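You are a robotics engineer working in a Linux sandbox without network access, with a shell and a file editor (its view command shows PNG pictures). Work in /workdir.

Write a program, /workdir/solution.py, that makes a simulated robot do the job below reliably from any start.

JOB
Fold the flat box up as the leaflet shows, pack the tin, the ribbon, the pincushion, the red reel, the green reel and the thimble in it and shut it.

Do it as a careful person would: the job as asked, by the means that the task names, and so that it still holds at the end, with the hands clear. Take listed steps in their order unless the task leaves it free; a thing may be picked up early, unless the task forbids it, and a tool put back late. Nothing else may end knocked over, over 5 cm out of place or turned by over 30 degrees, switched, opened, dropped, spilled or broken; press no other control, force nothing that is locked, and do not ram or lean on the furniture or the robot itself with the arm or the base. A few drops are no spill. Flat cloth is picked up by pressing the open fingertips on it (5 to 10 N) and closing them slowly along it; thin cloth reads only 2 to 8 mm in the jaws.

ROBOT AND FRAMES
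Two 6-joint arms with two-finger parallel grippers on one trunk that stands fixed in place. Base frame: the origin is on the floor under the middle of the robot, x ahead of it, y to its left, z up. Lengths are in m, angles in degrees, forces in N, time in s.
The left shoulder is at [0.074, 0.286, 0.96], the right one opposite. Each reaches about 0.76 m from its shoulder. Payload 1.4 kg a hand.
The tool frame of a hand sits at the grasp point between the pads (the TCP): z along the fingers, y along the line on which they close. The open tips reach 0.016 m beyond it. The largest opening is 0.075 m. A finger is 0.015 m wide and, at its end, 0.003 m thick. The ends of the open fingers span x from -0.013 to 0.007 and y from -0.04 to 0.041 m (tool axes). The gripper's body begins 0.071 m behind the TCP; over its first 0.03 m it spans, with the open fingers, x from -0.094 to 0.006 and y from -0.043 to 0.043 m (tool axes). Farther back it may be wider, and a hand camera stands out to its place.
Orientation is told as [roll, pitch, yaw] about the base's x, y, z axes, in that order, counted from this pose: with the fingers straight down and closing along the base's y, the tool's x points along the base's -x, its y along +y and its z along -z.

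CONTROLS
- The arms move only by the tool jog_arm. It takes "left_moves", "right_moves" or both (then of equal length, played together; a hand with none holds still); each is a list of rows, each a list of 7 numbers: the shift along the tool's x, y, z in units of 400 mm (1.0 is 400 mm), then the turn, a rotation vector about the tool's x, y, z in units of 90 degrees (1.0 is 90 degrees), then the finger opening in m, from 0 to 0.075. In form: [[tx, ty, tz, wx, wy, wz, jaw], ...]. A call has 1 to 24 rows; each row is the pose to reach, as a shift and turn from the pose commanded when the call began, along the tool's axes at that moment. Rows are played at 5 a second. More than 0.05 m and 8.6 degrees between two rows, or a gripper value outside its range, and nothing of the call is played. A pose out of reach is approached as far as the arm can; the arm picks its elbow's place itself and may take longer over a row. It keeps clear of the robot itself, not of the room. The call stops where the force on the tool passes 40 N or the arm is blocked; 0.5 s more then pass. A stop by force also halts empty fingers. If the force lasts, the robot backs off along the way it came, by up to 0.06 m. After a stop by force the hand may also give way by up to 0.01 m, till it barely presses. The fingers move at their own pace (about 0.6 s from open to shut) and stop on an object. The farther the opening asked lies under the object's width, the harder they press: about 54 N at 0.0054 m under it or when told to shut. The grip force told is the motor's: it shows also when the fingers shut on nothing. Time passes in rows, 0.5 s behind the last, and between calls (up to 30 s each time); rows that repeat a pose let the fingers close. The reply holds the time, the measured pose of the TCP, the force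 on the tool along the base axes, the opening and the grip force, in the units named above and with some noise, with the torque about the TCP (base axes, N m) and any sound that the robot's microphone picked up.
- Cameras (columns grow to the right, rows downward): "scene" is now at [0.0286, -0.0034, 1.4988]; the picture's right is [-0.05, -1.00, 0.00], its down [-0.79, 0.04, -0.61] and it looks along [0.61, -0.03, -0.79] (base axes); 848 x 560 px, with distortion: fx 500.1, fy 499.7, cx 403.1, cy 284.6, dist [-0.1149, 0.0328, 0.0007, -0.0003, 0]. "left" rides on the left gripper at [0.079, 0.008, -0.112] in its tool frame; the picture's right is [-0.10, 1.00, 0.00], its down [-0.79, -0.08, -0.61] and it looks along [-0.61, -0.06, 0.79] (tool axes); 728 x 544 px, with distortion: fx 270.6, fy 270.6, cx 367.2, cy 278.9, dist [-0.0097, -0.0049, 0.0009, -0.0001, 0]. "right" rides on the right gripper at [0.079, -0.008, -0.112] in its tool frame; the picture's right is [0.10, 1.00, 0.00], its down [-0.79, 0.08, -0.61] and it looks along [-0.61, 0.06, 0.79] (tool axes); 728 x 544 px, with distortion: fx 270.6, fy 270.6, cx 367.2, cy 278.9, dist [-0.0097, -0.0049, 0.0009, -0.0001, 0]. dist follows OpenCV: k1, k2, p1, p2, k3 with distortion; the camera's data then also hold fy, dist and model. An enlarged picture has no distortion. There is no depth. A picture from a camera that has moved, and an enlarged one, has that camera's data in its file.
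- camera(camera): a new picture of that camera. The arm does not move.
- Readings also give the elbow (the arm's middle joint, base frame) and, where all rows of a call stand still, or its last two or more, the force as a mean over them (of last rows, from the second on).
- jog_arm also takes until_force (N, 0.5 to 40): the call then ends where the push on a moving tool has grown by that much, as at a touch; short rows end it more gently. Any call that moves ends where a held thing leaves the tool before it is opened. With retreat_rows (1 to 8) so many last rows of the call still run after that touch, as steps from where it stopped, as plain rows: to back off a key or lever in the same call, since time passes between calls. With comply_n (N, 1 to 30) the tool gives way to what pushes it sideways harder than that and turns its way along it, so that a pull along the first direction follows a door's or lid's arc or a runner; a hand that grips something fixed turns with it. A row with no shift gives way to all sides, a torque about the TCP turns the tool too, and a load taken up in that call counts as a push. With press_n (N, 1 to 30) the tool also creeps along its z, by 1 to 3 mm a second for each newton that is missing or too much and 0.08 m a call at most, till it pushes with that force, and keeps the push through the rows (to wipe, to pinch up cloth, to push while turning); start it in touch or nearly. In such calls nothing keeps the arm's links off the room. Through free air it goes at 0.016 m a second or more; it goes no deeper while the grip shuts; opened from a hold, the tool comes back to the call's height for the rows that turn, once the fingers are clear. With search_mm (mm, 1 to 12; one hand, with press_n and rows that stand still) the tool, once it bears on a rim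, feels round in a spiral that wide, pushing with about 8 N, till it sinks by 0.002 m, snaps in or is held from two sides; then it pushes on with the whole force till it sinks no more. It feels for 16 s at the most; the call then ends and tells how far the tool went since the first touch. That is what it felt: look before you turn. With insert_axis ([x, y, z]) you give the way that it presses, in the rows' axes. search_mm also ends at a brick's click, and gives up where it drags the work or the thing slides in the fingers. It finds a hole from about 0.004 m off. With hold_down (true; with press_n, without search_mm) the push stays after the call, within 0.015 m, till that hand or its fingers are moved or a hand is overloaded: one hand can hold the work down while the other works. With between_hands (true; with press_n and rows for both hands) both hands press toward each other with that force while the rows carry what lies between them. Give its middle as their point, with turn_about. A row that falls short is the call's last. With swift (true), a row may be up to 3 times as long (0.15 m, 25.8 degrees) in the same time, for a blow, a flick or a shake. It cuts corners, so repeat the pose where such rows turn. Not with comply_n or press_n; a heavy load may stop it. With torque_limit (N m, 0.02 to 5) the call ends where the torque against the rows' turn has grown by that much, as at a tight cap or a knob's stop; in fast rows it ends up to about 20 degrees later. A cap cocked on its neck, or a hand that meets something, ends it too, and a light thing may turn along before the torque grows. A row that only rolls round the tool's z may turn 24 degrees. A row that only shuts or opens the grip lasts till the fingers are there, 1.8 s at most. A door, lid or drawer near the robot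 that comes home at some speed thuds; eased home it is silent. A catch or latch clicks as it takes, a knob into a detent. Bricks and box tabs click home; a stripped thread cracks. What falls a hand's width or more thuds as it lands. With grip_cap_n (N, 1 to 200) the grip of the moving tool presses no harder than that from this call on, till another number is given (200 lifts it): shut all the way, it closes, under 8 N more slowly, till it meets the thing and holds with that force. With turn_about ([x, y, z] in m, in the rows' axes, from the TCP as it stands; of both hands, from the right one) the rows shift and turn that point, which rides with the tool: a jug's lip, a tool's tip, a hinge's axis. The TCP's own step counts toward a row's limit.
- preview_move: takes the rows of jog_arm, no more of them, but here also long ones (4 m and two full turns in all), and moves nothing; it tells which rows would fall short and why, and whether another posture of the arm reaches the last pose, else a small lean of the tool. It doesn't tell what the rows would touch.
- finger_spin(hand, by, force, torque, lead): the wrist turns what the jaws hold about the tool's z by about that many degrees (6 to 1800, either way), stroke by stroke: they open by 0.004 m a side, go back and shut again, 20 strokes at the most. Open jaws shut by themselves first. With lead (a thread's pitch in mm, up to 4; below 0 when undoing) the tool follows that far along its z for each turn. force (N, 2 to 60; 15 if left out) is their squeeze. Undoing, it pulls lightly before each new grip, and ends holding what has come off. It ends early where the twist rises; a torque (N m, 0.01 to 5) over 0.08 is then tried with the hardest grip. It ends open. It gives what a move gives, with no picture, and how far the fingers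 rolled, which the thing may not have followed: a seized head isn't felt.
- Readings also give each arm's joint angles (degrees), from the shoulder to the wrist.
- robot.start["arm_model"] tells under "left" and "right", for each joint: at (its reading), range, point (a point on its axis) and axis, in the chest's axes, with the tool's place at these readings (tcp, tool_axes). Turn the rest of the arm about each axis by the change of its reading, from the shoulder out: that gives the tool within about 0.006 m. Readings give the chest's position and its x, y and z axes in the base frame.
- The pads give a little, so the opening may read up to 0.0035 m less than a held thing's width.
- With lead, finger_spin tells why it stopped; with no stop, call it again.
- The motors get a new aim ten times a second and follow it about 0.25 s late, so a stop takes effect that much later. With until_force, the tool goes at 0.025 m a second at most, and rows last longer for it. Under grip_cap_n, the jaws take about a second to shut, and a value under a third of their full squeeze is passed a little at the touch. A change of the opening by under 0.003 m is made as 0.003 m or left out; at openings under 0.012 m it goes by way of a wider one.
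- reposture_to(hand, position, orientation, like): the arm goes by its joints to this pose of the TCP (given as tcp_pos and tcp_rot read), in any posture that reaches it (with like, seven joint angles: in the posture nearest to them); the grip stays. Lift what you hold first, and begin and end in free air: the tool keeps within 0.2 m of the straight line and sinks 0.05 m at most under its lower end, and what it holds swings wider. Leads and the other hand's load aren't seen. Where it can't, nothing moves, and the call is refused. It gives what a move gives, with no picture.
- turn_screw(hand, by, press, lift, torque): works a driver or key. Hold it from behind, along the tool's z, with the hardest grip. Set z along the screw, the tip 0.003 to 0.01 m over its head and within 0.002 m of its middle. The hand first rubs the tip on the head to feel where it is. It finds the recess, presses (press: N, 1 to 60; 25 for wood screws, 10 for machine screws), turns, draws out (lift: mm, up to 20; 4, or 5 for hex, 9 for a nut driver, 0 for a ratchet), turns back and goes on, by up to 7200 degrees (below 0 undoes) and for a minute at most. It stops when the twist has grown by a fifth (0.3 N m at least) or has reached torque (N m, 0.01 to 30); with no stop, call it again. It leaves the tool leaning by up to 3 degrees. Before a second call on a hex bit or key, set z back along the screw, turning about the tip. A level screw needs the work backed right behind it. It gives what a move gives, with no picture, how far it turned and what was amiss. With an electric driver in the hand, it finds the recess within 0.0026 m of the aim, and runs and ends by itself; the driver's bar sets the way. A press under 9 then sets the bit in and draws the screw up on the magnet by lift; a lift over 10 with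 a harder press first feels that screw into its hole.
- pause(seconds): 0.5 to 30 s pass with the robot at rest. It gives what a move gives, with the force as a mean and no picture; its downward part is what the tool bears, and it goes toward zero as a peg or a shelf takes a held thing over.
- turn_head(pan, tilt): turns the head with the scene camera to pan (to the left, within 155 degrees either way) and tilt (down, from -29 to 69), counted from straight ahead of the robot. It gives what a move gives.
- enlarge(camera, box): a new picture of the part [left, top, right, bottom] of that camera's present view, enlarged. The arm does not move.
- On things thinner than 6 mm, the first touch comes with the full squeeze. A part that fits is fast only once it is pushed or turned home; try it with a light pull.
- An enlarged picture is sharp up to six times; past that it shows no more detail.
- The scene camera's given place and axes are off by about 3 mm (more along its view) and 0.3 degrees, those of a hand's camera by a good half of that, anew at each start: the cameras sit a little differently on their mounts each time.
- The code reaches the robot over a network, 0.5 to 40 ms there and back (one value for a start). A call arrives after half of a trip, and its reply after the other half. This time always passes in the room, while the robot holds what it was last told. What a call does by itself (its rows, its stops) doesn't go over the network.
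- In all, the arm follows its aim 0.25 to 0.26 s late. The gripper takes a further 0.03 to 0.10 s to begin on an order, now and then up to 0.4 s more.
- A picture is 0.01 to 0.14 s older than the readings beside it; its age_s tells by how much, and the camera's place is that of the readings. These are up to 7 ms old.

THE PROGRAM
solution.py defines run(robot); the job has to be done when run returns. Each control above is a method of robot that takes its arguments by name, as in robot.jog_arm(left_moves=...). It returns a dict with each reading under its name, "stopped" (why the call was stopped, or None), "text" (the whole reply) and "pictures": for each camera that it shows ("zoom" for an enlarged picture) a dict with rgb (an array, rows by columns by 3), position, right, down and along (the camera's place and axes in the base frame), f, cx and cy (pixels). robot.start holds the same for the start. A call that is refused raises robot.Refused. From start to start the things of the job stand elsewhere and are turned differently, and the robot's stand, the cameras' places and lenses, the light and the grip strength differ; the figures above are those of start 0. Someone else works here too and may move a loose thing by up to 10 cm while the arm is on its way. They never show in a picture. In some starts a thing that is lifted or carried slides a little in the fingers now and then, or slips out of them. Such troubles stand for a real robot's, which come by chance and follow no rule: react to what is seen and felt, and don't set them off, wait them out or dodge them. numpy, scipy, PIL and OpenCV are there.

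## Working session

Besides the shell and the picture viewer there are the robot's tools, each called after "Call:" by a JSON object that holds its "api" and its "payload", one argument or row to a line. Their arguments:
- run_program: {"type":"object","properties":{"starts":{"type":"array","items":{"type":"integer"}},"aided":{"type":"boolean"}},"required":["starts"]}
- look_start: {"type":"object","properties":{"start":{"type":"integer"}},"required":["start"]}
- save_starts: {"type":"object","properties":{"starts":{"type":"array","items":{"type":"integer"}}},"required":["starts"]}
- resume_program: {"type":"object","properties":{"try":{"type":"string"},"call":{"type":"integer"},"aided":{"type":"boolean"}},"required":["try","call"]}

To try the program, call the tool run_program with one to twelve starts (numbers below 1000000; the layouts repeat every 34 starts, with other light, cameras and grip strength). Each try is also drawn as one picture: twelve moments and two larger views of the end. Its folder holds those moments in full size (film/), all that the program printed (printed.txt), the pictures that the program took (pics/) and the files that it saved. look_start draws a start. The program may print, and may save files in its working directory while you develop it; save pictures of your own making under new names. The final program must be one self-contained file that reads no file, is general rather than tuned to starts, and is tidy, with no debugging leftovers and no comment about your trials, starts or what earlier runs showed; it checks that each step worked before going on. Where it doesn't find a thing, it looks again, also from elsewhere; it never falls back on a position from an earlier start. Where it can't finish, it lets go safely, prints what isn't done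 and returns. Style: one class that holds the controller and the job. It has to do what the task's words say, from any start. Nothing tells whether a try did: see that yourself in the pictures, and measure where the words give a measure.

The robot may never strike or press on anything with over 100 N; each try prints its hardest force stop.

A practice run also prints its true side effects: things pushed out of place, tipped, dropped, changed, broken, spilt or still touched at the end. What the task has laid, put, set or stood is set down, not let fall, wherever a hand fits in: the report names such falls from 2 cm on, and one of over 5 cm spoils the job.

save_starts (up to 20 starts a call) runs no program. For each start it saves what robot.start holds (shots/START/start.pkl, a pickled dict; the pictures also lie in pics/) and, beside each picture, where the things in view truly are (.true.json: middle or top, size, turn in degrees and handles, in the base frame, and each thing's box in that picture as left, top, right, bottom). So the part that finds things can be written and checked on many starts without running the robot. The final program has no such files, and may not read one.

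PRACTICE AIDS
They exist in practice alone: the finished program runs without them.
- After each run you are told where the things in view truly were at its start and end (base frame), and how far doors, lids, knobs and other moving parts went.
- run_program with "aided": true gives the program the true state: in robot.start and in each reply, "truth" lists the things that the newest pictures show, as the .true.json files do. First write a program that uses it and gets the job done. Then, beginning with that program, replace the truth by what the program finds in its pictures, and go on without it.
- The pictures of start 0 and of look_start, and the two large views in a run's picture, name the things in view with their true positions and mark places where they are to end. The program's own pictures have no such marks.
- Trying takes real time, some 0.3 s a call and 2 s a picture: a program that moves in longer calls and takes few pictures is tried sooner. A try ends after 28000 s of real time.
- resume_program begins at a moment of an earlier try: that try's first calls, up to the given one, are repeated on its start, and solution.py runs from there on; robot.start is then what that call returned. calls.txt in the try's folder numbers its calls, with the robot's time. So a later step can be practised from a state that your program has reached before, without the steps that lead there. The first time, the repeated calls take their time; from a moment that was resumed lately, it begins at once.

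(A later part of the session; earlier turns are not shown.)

```bash
cd /workdir && sed -n 1,260p p4_job.py
```

```text
    # ---------------------------------------------------------------- trying and checking

    def let_go(self):
        """Frees both hands from whatever they touch, backing out along the fingers."""
        for hand in HANDS:
            try:
                self.unload(hand)
                if hand == RIGHT and self.held:
                    self.put_back()
                if self.jaw[hand] < self.width(hand) - 1:
                    self.grip(hand, self.width(hand) + 16)
                if self.aim(hand)[2, 3] < 100:
                    self.move(hand, key(self.aim(hand) @ shift(z=-45)))
            except Failed as trouble:
                print(f'letting go: {trouble}')

    def inspect(self, ranges=None):
        """Steps back with both hands and surveys the box."""
        for hand in HANDS:
            self.unload(hand)
        middle = shift(*np.clip(self.box[:3, 3], (350, 60, 0), (460, 240, 999)))
        for hand in HANDS:
            self.look_from(hand, middle @ WATCH[hand])
        self.survey(HANDS, ranges or {})

    def succeeds(self, task, step, *arguments):
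        """Runs a step; if it fails, says why and frees the hands."""
        try:
            step(*arguments)
            return True
        except Failed as trouble:
            print(f'{task}: {trouble}')
            if isinstance(trouble, Slipped):
                self.held = None
            self.let_go()
            return False

    def attempt(self, task, done, action, check, tries=5):
        """Repeats an action, which is told the number of the try, until the check shows the task done."""
        for count in range(tries):
            if done():
                return
            self.succeeds(task, action, count)
            if not any(self.succeeds(task, check) for _ in range(3)):
                raise Failed(f'{task} could not be checked')
        if not done():
            raise Failed(f'{task} did not work')

    def get_bearings(self):
        """Finds the blank and the table, and from views of the blank how far the arms are off their readings."""
        for hand in HANDS:
            self.relax(hand)
        self.call('turn_head', pan=6, tilt=60)
        for hand in HANDS:
            self.park(hand)
        for _ in range(3):
            self.overview = self.look(SCENE)
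            self.search(self.overview, 270, np.arange(-180, 180, 4))
            self.survey((), {})
            views = []
            for hand in HANDS:
                for target in GAUGE[hand]:
                    self.look_from(hand, target)
                    views.append(self.look(hand))
                self.park(hand)
            if self.conflicts(self.look(SCENE)) < 6:
                for index, view in enumerate(views):
                    self.fit([view], (48, 36, 24, 14, 8, 4, 4)[2 * bool(index % len(GAUGE[LEFT])):])
                self.measure_table()
                return self.choose_places()
        raise Failed('the blank does not lie still')

    def choose_places(self):
        """Where the box is to lie: its x for work on its far and near sides and for the rest, and its y for
        work on the tray and on the lid."""
        self.middle = max(390, self.edge + 95)
        self.far = min(self.middle, self.leaflet - 185, max(400, self.edge + 70))
        self.near = max(self.middle, self.edge + 122)
        self.tray_y, self.lid_y = np.array([226, 100]) - (self.middle - 390) * np.array([0.6, 1])

    # ---------------------------------------------------------------- handling card

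    def hold(self, x, y, force, heading, least, roll):
        """Presses the card on the table with the shut right fingers, which point toward the heading."""
        for lean in range(least, 56, 5):
            target = slanted((x, y, CARD), heading, lean, roll)
            target = shift(z=bulge(target[:3, :3], -Z)) @ target
            if self.reaches(RIGHT, shift(*level(heading) * 15) @ target):
                break
        self.descend(RIGHT, shift(z=14) @ target, 0)
        self.settle(RIGHT, 3)
        self.move(RIGHT, key(target, rows=3), key(target, force=-Z * force, rows=4))

    def pinch(self, hand, target, jaw=50, thick=CARD):
        """Takes a standing panel by its faces from above."""
        self.descend(hand, target, jaw, 85)
        self.settle(hand, 2.5)
        width = self.grip(hand, 0)
        if not thick - 2.5 < width < thick + 3.5:
            raise Failed(f'the {hand} hand holds {width:.1f} mm instead of the card')

    def release(self, hand, jaw=30):
        """Lets go of a standing panel."""
        self.unload(hand)
        self.grip(hand, jaw)
        self.rise(hand, 45)

    def lift_edge(self, crease, out, width, push, lean, camera=Y):
        """Raises a panel from the table: one left finger presses on its edge and takes it up by friction."""
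        def at(angle, inward, down=0, clear=ZERO, rows=1):
            along, normal = swung(out, angle)
            tip = crease + (Z - normal) * CARD / 2 + along * width - Z * ramp(angle, 28, 0, 48, 8, 72, 16)
            force = normal * ramp(angle, 0, 0, 10, 2.5, 30, 2) - out * inward - Z * down
            return one_finger(tip + clear, out, lean, 50, force, 0, rows, camera)
        self.descend(LEFT, *at(0, 0, clear=8 * out + 12 * Z)[:2])
        self.settle(LEFT)
        pressing = self.load[RIGHT][2] * Z
        self.move(RIGHT, key(self.aim(RIGHT), force=pressing + push / 3 * out, rows=2), rest=0)
        self.move(LEFT, at(0, 0, 10, 5 * out, 4), at(0, 0, 5, 5 * out), at(0, 6.5, 5, rows=4), at(0, 6.5, 12, rows=3))
        self.move(LEFT, at(0, push, rows=3), *[at(angle, push * ramp(angle, 44, 1, 66, 0.4))
                                               for angle in (3, 7, 12, 18, 24, 30, 36, 42, 48, 54, 60, 66)])
        self.show('lift')  # DEV
        self.move(LEFT, at(50, 0, clear=10 * out + 5 * Z, rows=5))

    def tip_up(self, hand, holder, sign, degrees):
        """Tips what the hand has pinched over one side of the base, where the holder keeps a panel flat."""
        arc = [key(turn(Y, sign * angle, sign * SIDE * X) @ self.aim(hand)) for angle in np.linspace(0, degrees, 10)]
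        self.move(hand, *arc, rest=12)
        self.show('tipped', hand)  # DEV
        self.move(hand, *arc[:-4:-1], rest=0)
        self.move(holder, key(self.aim(holder), rows=3), key(self.over(shift(x=20 * sign) @ self.aim(holder), 25)), rest=0)
        self.move(hand, *arc[-4::-1], rest=2)
        self.release(hand)

    def overfold(self, crease, out, width, last, hard=0, tilt=25, camera=Y):
        """Pushes a partly raised panel far past upright, so that it springs back to about upright.
        The force follows what the crease asks for; hard is added near the end."""
        def at(angle, force=0, clear=ZERO):
            along, normal = swung(out, angle)
            depth = ramp(angle, 15, 11, 35, 17, 60, 20, 90, 17, 120, 14) * (Z if angle < 90 else along)
            tip = crease + (Z - normal) * CARD / 2 + along * width - depth + Z * 7 * sin(tilt)
            push = normal * force * ramp(angle, 15, 0.3, 70, 1) - out * (force > 0) * ramp(angle, 40, 4, 70, 0)
            return one_finger(tip + clear, out, ramp(angle, 70, 7, 110, 0), ramp(angle, 84, 50, 120, 30), push, tilt, 1, camera)
        self.descend(LEFT, *at(15, 0, 10 * out + 6 * Z)[:2])
        self.settle(LEFT, 2.5)
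        force, angle = 2.7, min(95, last - 15)
        self.move(LEFT, at(15, 0, 4 * out), at(15), *[at(a, force) for a in np.linspace(15, angle, 17)])
        steps = ((112, 0.4), (128, 0.4), (142, 0.4 + hard / 2)) if last > 142 else ()
        for goal, more in (*steps, (last, 0.5 + hard / 2), (last, 0), (last, 0)):
            normal = swung(out, angle)[1]
            lag = (self.aim(LEFT) - self.where(LEFT))[:3, 3] @ normal
            force = np.clip(force + more + 0.7 * lag / self.compliance(LEFT, normal), 1, 16)
            self.move(LEFT, *[at(a, force) for a in np.linspace(angle, goal, 4)[1:]], rest=2)
            angle = goal
        self.call('pause', seconds=2)
        self.show('over')  # DEV
        self.unload(LEFT)
        self.move(LEFT, *[at(a) for a in np.linspace(last, last * 0.6 - 18, 7)])

    def raise_panel(self, name, start, finish, last, least, wanted):
        """Starts a crease and folds it until it rests at the least angle or more."""
        def action(count):
            nonlocal last, pushed
            if self.angles[name] < 9:
                return start(count)
            if pushed and self.angles[name] > least - 22:
                last = min(170, last + (wanted - self.angles[name]) / 0.9)
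            finish(last)
            pushed = True
        pushed = False
        self.attempt(f'folding the {name}', lambda: self.angles[name] >= least, action,
                     lambda: self.inspect({name: (0, 125), **{ear: (-54, 10) for ear in carried(name)[1:]}}), 9)

    # ---------------------------------------------------------------- moving the box

    def assume(self, place):
        """Takes the box to have arrived at this pose."""
        self.belief[PLACE] = *place[:2, 3], self.box[2, 3], np.degrees(np.arctan2(place[1, 0], place[0, 0]))
        self.adopt(self.belief)

    def press_points(self, motions):
        """Where on the flat card the hands can press all through these motions; only the left one if need be."""
        flat = {name: frame for name, frame in self.panels().items() if frame[2, 2] > cos(5)}
        points = apply(self.box, grid(np.array([0, 50, CARD]), 240, 10).reshape(-1, 3))
        slid = apply(inverse(motions[len(motions) * 3 // 4]) @ motions[-1], points)
        above = self.box[:3, 3] + 1e5 * Z
        points = points[np.all([covered(flat, above, where + 14 * level(heading) - above)
                                for where in (points, slid) for heading in range(0, 360, 60)], axis=0)]
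        paths = np.array([apply(motion, points) for motion in motions])
        margins = [np.minimum(paths[..., 0] - max(310, self.edge + 20),
                              reach - np.linalg.norm((paths - self.chain[hand]['points'][0])[..., :2], axis=2)).min(0)
                   for hand, reach in ((LEFT, 520), (RIGHT, 600))]
        apart = (paths[:, :, None, 1] - paths[:, None, :, 1]).min(0) - 190
        both = np.minimum(np.minimum.outer(*margins), apart / 3)
        if both.max() > 0:
            return points[list(np.unravel_index(both.argmax(), both.shape))]
        middle = np.linalg.norm(points - apply(self.box, 50 * Y), axis=1)
        return points[[(np.minimum(margins[0], 0) * 9 - middle).argmax()]]

    def drag(self, goal, stroke):
        """Presses on the flat blank and slides it toward the goal. The card follows the fingers only in part."""
        start, end = self.box @ shift(y=50), goal @ shift(y=50)
        end = blend(start, end, 1 / stages(start, end, stroke, 0.3 * stroke))
        for reached in [blend(start, end, share) for share in (1, 0.7, 0.45)] + [pose(end[:3, 3], start[:3, :3])]:
            count = max(4, stages(start, reached, 9, 3))
            motions = [blend(start, reached, share) @ inverse(start) for share in np.linspace(0, 1.25, count + 1)]
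            points = self.press_points(motions)
            if len(points) == 2:
                break
        plans = {}
        for hand, point, heading in zip(HANDS, points, (-45, 55)):
            path = apply(inverse(self.box), [apply(motion, point) for motion in motions])
            heading, lean = heading - self.belief[PLACE][3], 28
            while lean < 50 and not self.reaches(hand, *[slanted(tip, heading, lean) for tip in path[[0, count // 2, -1]]]):
                lean, heading = lean + 3, heading + 5 * (hand == RIGHT)
            first = slanted(bulge(slanted(ZERO, 0, lean)[:3, :3], -Z) * Z, heading, lean)
            self.travel(hand, shift(*path[0] + 14 * Z) @ first, 0)
            self.settle(hand, 3)
            self.move(hand, key(shift(*path[0]) @ first, rows=3), key(shift(*path[0]) @ first, force=-9 * Z, rows=3))
            pulls = np.diff(path, axis=0)
            plans[hand] = self.plan(hand, [key(shift(*tip) @ first, force=4 * pull / max(1, np.linalg.norm(pull)) - 9 * Z)
                                           for tip, pull in zip(path[1:], pulls)], 48)
        self.play({hand: rows + rows[-1:] * 2 for hand, rows in plans.items()})
        self.show('dragged', None)  # DEV
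        self.assume(reached @ shift(y=-50))

    def side_grip(self):
        """The pose that holds the far side wall."""
        return slanted(SIDE * X + swung(X, self.angles['far side'])[0] * 30 + 20 * Y, -90, 28)

    def carry(self, hand, goal):
        """Takes the pinched box to the goal, just clear of the table."""
        grip, motion = self.aim(hand), inverse(self.box) @ goal
        self.move(hand, key(shift(z=4) @ grip), key(shift(z=4) @ motion @ grip), key(motion @ grip))
        self.assume(goal)
        self.release(hand)

    def bring(self, x, y, slack=1):
        """Brings the box to this place, square to the robot."""
        goal = shift(x, y, self.box[2, 3])

        def action(count):
            if self.angles['far side'] < 60:
                self.drag(goal, (175, 175, 90)[count % 3])
            elif self.angles['front'] < 60:
                self.pinch(LEFT, self.side_grip())
                self.carry(LEFT, goal)
            else:
                self.pinch(RIGHT, slanted((-20, -63, 28), 0, 38), 40, 9.8)
                self.carry(RIGHT, goal)

        def done():
            return np.all(np.abs(self.belief[PLACE] - (x, y, TABLE, 0)) / slack < (14, 17, 99, 6))
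        self.attempt('placing the box', done, action, self.inspect, 9)

    # ---------------------------------------------------------------- the side walls and their ears

    def fold_side(self, sign):
        def hold():
```

```bash
cd /workdir && sed -n 260,500p p4_job.py
```

```text
        def hold():
            self.hold(*((-30, -45, 21, 88, 40, -70) if sign > 0 else (22, -45, 22, 92, 45, 50)))

        def start(count):
            self.bring(x, self.tray_y)
            if sign < 0 and count % 3 < 2:
                self.hold(-113, -35, 16, 92, 45, 58)
                self.pinch(LEFT, self.side_grip())
                self.tip_up(LEFT, RIGHT, sign, 47 + 2 * count)
            else:
                hold()
                along, lean = LIFTS[count % len(LIFTS)]
                self.lift_edge(np.array([sign * SIDE, along, 0]), sign * X, WALL, 7.5 + sign, lean)

        def finish(last):
            self.bring(x, self.tray_y)
            hold()
            self.overfold(np.array([sign * SIDE, 28, 0]), sign * X, WALL, last, hard=5)
        name, x = ('far side', self.far) if sign > 0 else ('near side', self.near)
        self.raise_panel(name, start, finish, 149 + sign, 78, 90)

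    def fold_ear(self, across, lengthwise, last=157):
        """Takes an ear from above and turns it until it lies almost against its side wall."""
        side = 'far' if across > 0 else 'near'
        name = side + (' back ear' if lengthwise > 0 else ' front ear')
        hinge, axis = np.array([across * SIDE, lengthwise * EAR, 0]), across * lengthwise * Z
        grip = tool(hinge + lengthwise * 45 * Y + 32 * Z, -Z, lengthwise * across * Y)

        def turned(angle, twist=0):
            return key(turn(axis, angle, hinge) @ grip, moment=axis * twist)

        def action(count):
            self.bring(self.middle, self.tray_y)
            self.hold(10, -165, 17, 75, 51, 85)
            first = max(4, self.angles[name])
            tip = apply(folded(self.angles)[name], hinge + (across * 32, lengthwise * 45, CARD / 2))
            self.pinch(LEFT, pose(np.r_[tip[:2], 32], turned(first)[0][:3, :3]), 60)
            self.move(LEFT, *[turned(angle, 50 + 1.4 * angle) for angle in np.linspace(first + 4, last - 16, 18)], pace=32)
            self.correct(LEFT)
            self.move(LEFT, *[turned(angle, 50 + 1.4 * angle) for angle in (last - 10, last - 5, last)], rest=12)
            self.show('ear')  # DEV
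            held = self.width(LEFT) > 0.5
            self.unload(LEFT)
            self.move(LEFT, *[turned(angle) for angle in np.linspace(last, 88, 10)], pace=32)
            self.release(LEFT, 26)
            if held:
                self.expect({name: 88}, 5)

        def done():
            return self.angles[name] > 70
        self.attempt(f'folding the {name}', done, action, lambda: self.inspect({} if done() else {name: (-45, 100)}))

    # ---------------------------------------------------------------- the front wall

    def roll_front(self):
        """The left hand lifts the box by an ear to let the right one under the front wall, and then holds it down.
        The right fingers raise the wall, roll the inner wall over and end astride both."""
        def at(y, z, lean, jaw, forward=0, upward=0, rows=1):
            hand = turn(X, lean) @ turn(Y, ramp(lean, 0, -28, 30, 0)) @ tool(ZERO, -Z, -X)
            tip, force = np.array([-45, y, z]), forward * Y + upward * Z
            middle = tip - hand[:3, 1] * jaw / 2
            return key(shift(*middle) @ hand, jaw, force, np.cross(tip - middle, force), rows)
        ear = np.array([-48, EAR, 20])
        grip = slanted(ear, 0, 6)
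        self.pinch(LEFT, grip, 44)
        self.travel(RIGHT, at(-200, 12, 47, 0)[0], 0)
        self.move(LEFT, key(shift(z=22) @ turn(X, -5, ear) @ grip, rows=5))
        self.move(RIGHT, at(-150, 12, 47, 0), at(-146, 46, 47, 0))
        self.move(LEFT, key(grip, rows=5), key(grip, force=-23 * Z - 3 * Y, rows=5))
        self.track(RIGHT, [at(-136, 54, 47, 0, 1, 2), at(-123, 63, 47, 0, 2, 2), at(-108, 74, 45, 10, 2, 1.5),
                           at(-91, 84, 42, 25, 3, 1), at(-74, 91, 38, 45, 3)], 5)
        self.show('up', RIGHT)  # DEV
        self.track(RIGHT, [at(-58, 96, 36, 58, 5, -1), at(-42, 92, 35, 64, 5, -2)], 2)
        self.settle(RIGHT, 9)
        self.track(RIGHT, [at(-30, 81, 35, 64, 3, -4), at(-25, 66, 35, 64, 2, -5)], 2)
        self.show('over', RIGHT)  # DEV
        if (self.aim(RIGHT) - self.where(RIGHT))[1, 3] > 15:
            raise Failed('the inner wall did not roll over')
        self.release(LEFT)
        self.move(LEFT, key(shift(x=40, y=140, z=110) @ self.aim(LEFT)), slack=30)
        for steps in ([at(-26, 52, 20, 62, 1, -6), at(-25, 40, 12, 56, 0, -6)], [at(-27, 28, 5, 50, 0, -5)],
                      [at(-34, 19, 0, 50, 0, -3)], [at(-37, 19, 0, 50, rows=2)]):
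            with suppress(Slipped):     # the closing fingers touch the card and lose it again
                self.track(RIGHT, steps, 2)
        self.show('down', RIGHT)  # DEV
        self.unload(RIGHT)
        self.grip(RIGHT, 0)
        self.expect({'front': 90, 'top': 75, 'inner': 105}, 3)

    def latch_front(self):
        """The squeeze of the two walls has brought the tabs into their slots; a push on top sends them home."""
        self.show('squeezed', RIGHT)  # DEV
        if not 6 < self.width(RIGHT) < 13:
            raise Failed(f'the rolled wall is {self.width(RIGHT):.0f} mm thick')
        self.grip(RIGHT, 0, 8)
        self.release(RIGHT, 30)
        self.park(RIGHT)
        for y, force in ((-60, 18), (-56, 26), (-63, 28)):
            if any('click' in sound for sound in self.sounds):
                break
            top = slanted((0, y, 57), -90, 0)
            self.descend(LEFT, shift(z=12) @ top, 0)
            self.settle(LEFT, 2)
            self.move(LEFT, key(top, rows=3), key(top, force=-force * Z, rows=6), rest=3)
            self.show('pressed')  # DEV
            self.unload(LEFT)
        self.latched = any('click' in sound for sound in self.sounds)
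        if self.latched:
            self.expect({'top': 87, 'inner': 93}, 2)

    def fold_front(self):
        def action(count):
            self.bring(self.middle, self.tray_y)
            self.sounds.clear()
            if self.angles['front'] > 80:
                self.descend(RIGHT, slanted((-25, -60, 22), 0, 38), 44, 85)
                self.grip(RIGHT, 0)
            else:
                self.roll_front()
            self.latch_front()

        def check():
            self.inspect({} if self.latched else {'front': (0, 100), 'top': (0, 100), 'inner': (0, 110)})
        self.attempt('folding the front wall', lambda: self.latched, action, check, 4)

    # ---------------------------------------------------------------- the lid

    def fold_wing(self, sign):
        def start(count):
            self.bring(max(x, self.middle), self.lid_y)
            spot = slanted((sign * 108, 195, CARD), -90, 0)
            self.descend(LEFT, shift(z=12) @ spot, 0)
            self.settle(LEFT, 3)
            self.pinch(RIGHT, slanted((-35, -63, 33), 0, 50) if sign > 0 else slanted((15, -63, 26), 0, 15), 40, 9.8)
            self.move(LEFT, key(spot, rows=3), key(spot, force=-14 * Z, rows=4))
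            self.tip_up(RIGHT, LEFT, sign, 43.5 - 3.5 * sign + 2 * min(count, 2))

        def finish(last):
            self.bring(x, self.lid_y)
            self.hold(*((-40, 160, 21, ramp(x, 350, 86, 390, 73), 46, -30) if sign > 0 else (26, 137, 22, 62, 40, 60)))
            self.overfold(np.array([sign * WING, 203, 0]), sign * X, 45.6, last)
        name, x = ('far wing', self.far) if sign > 0 else ('near wing', self.near)
        self.raise_panel(name, start, finish, 157, 90, 98)

    def fold_flap(self):
        def hold():
            self.bring(self.middle, self.lid_y)
            self.hold(-33, 155, 23, 70, 46, -30)

        def start(count):
            hold()
            along, lean = LIFTS[count % len(LIFTS)]
            self.lift_edge(np.array([along, FLAP, 0]), Y, 44.6, 8, lean, -X)

        def finish(last):
            hold()
            self.overfold(np.array([8, FLAP, 0]), Y, 44.6, last, 0, 0, -X)
        self.raise_panel('flap', start, finish, 121, 56, 66)

    def fold_back(self):
        """The right hand tips the tray to let the left one under the lid, and then holds it down."""
        def action(count):
            self.bring(self.middle, self.lid_y)
            grip = slanted((-10, -63, 22), 0, 15)
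            self.pinch(RIGHT, grip, 44, 9.8)
            self.travel(LEFT, nudge(300, 22, 47)[0], 0)
            self.settle(LEFT, 3)
            self.move(RIGHT, key(turn(X, 12, -68 * Y) @ grip, rows=5))
            self.move(LEFT, nudge(218, 24, 47), nudge(212, 50, 47))
            self.move(RIGHT, key(grip, rows=4), key(grip, force=-12 * Z, moment=-250 * X, rows=3))
            arc = []
            for angle in range(22, 93, 5):
                along, normal = swung(Y, angle)
                tip = BACK * Y + along * ramp(angle, 16, 153, 45, 150, 72, 100, 90, 46) - normal * 4
                arc.append(nudge(tip[1], tip[2], 47, normal * ramp(angle, 20, 1, 72, 2.5, 90, 6)))
            self.move(LEFT, *arc)
            self.call('pause', seconds=15)
            self.show('back', RIGHT)  # DEV
            self.move(LEFT, nudge(100, 60, 47), nudge(140, 80, 47), nudge(215, 80, 47), nudge(290, 110, 47))
            self.release(RIGHT, 40)
            self.expect({'back': 50}, 10)
        self.attempt('folding the back wall', lambda: self.angles['back'] > 27, action,
                     lambda: self.inspect({'back': (0, 80)}), 4)

    def tuck_lid(self, tuck):
        """One left finger brings the lid over and the other backs the box up. The right fingers first hold
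        the front wall down, then bend the flap in."""
        hinge, jaw, rest = np.array([0, BACK, WALL + 1]), 73, self.angles['flap']

        def on_lid(angle, force=2.2, backing=0, clear=0):
            along, normal = swung(Y, angle)
            upper = hinge + along * ramp(angle, 90, 72, 130, 60, 150, 58, 169, 52) - normal * (2.5 + clear)
            lean = min(49, np.degrees(np.arccos(np.clip((BACK + 3.5 + clear - upper[1]) / jaw, 0, 1))))
            half = (Y * cos(lean) - Z * sin(lean)) * jaw / 2
            return key(shift(*upper + half - 12 * X) @ nudge(0, 0, lean)[0], jaw, normal * force - Y * backing,
                       np.cross(half, -normal * force - Y * backing))

        def on_flap(angle, bend, clear=0):
            along, normal = swung(Y, angle + bend)
            tip = hinge + swung(Y, angle)[0] * (FLAP - LID) + along * 30 - normal * (3.5 + clear)
            return key(shift(*tip + 10 * X) @ nudge(0, 0, -48)[0], 0, normal * max(0, bend - rest) * 0.11)

        def both(path):
            self.together([on_lid(angle, ramp(bend, 66, 2.2, 86, 1.2, 106, 2.6), 0.085 * (bend - rest)) for angle, bend in path],
                          [on_flap(angle, bend) for angle, bend in path])
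        self.descend(RIGHT, nudge(-58, 70, -50)[0], 0)
        self.settle(RIGHT)
        self.move(RIGHT, nudge(-58, 57, -50, rows=2), nudge(-58, 57, -50, -10 * Z + 2 * Y, rows=4))
        self.travel(LEFT, shift(y=165, z=-48) @ on_lid(72)[0], jaw, 170)
        self.move(LEFT, key(shift(y=62, z=-42) @ on_lid(72)[0]), *[on_lid(angle) for angle in np.linspace(72, 141, 13)])
        self.move(RIGHT, nudge(-64, 66, -50, rows=4), nudge(-108, 90, -50), nudge(-98, 135, -48), on_flap(141, rest, 18))
        self.settle(RIGHT, 2.5)
        self.show('half', RIGHT)  # DEV
        self.move(RIGHT, on_flap(141, rest, 8))
        both(np.linspace((141, rest), (146, 82), 8))
        both(np.linspace((146, 82), (153, tuck), 8))
        self.show('bent', RIGHT)  # DEV
        both(np.linspace((153, tuck), (167, tuck), 10))
        self.show('in', RIGHT)  # DEV
        self.together([on_lid(168, 3.5)[:3] + (5,)], [nudge(-78, 66, -48, rows=5)])
        self.move(RIGHT, nudge(-105, 105, -48, x=10))
        self.show('let go', RIGHT)  # DEV
        self.move(RIGHT, nudge(-47, 100, -48, x=10))
        self.settle(RIGHT, 2.5)
        self.move(RIGHT, nudge(-46, 80, -48, -2 * Z, 3, 10), nudge(-48, 55, -48, -7 * Z, 6, 10), rest=15)
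        self.show('pressed', RIGHT)  # DEV
        self.move(LEFT, key(shift(y=12, z=8) @ self.aim(LEFT), rows=4), key(shift(y=70, z=80) @ self.aim(LEFT)))
        self.unload(RIGHT)
        self.move(RIGHT, key(shift(z=15) @ self.aim(RIGHT), rows=4), key(shift(y=-60, z=60) @ self.aim(RIGHT)))
        self.expect({'back': 90, 'lid': 90, 'flap': 90}, 5)

    def shut(self):
        def action(count):
            self.bring(self.middle, self.lid_y)
            self.tuck_lid(95 + 5 * count)
        self.attempt('shutting the lid', lambda: self.angles['back'] + self.angles['lid'] > 174, action,
                     lambda: self.inspect({'lid': (0, 100), 'back': (30, 100), 'flap': (30, 110)}), 4)
```

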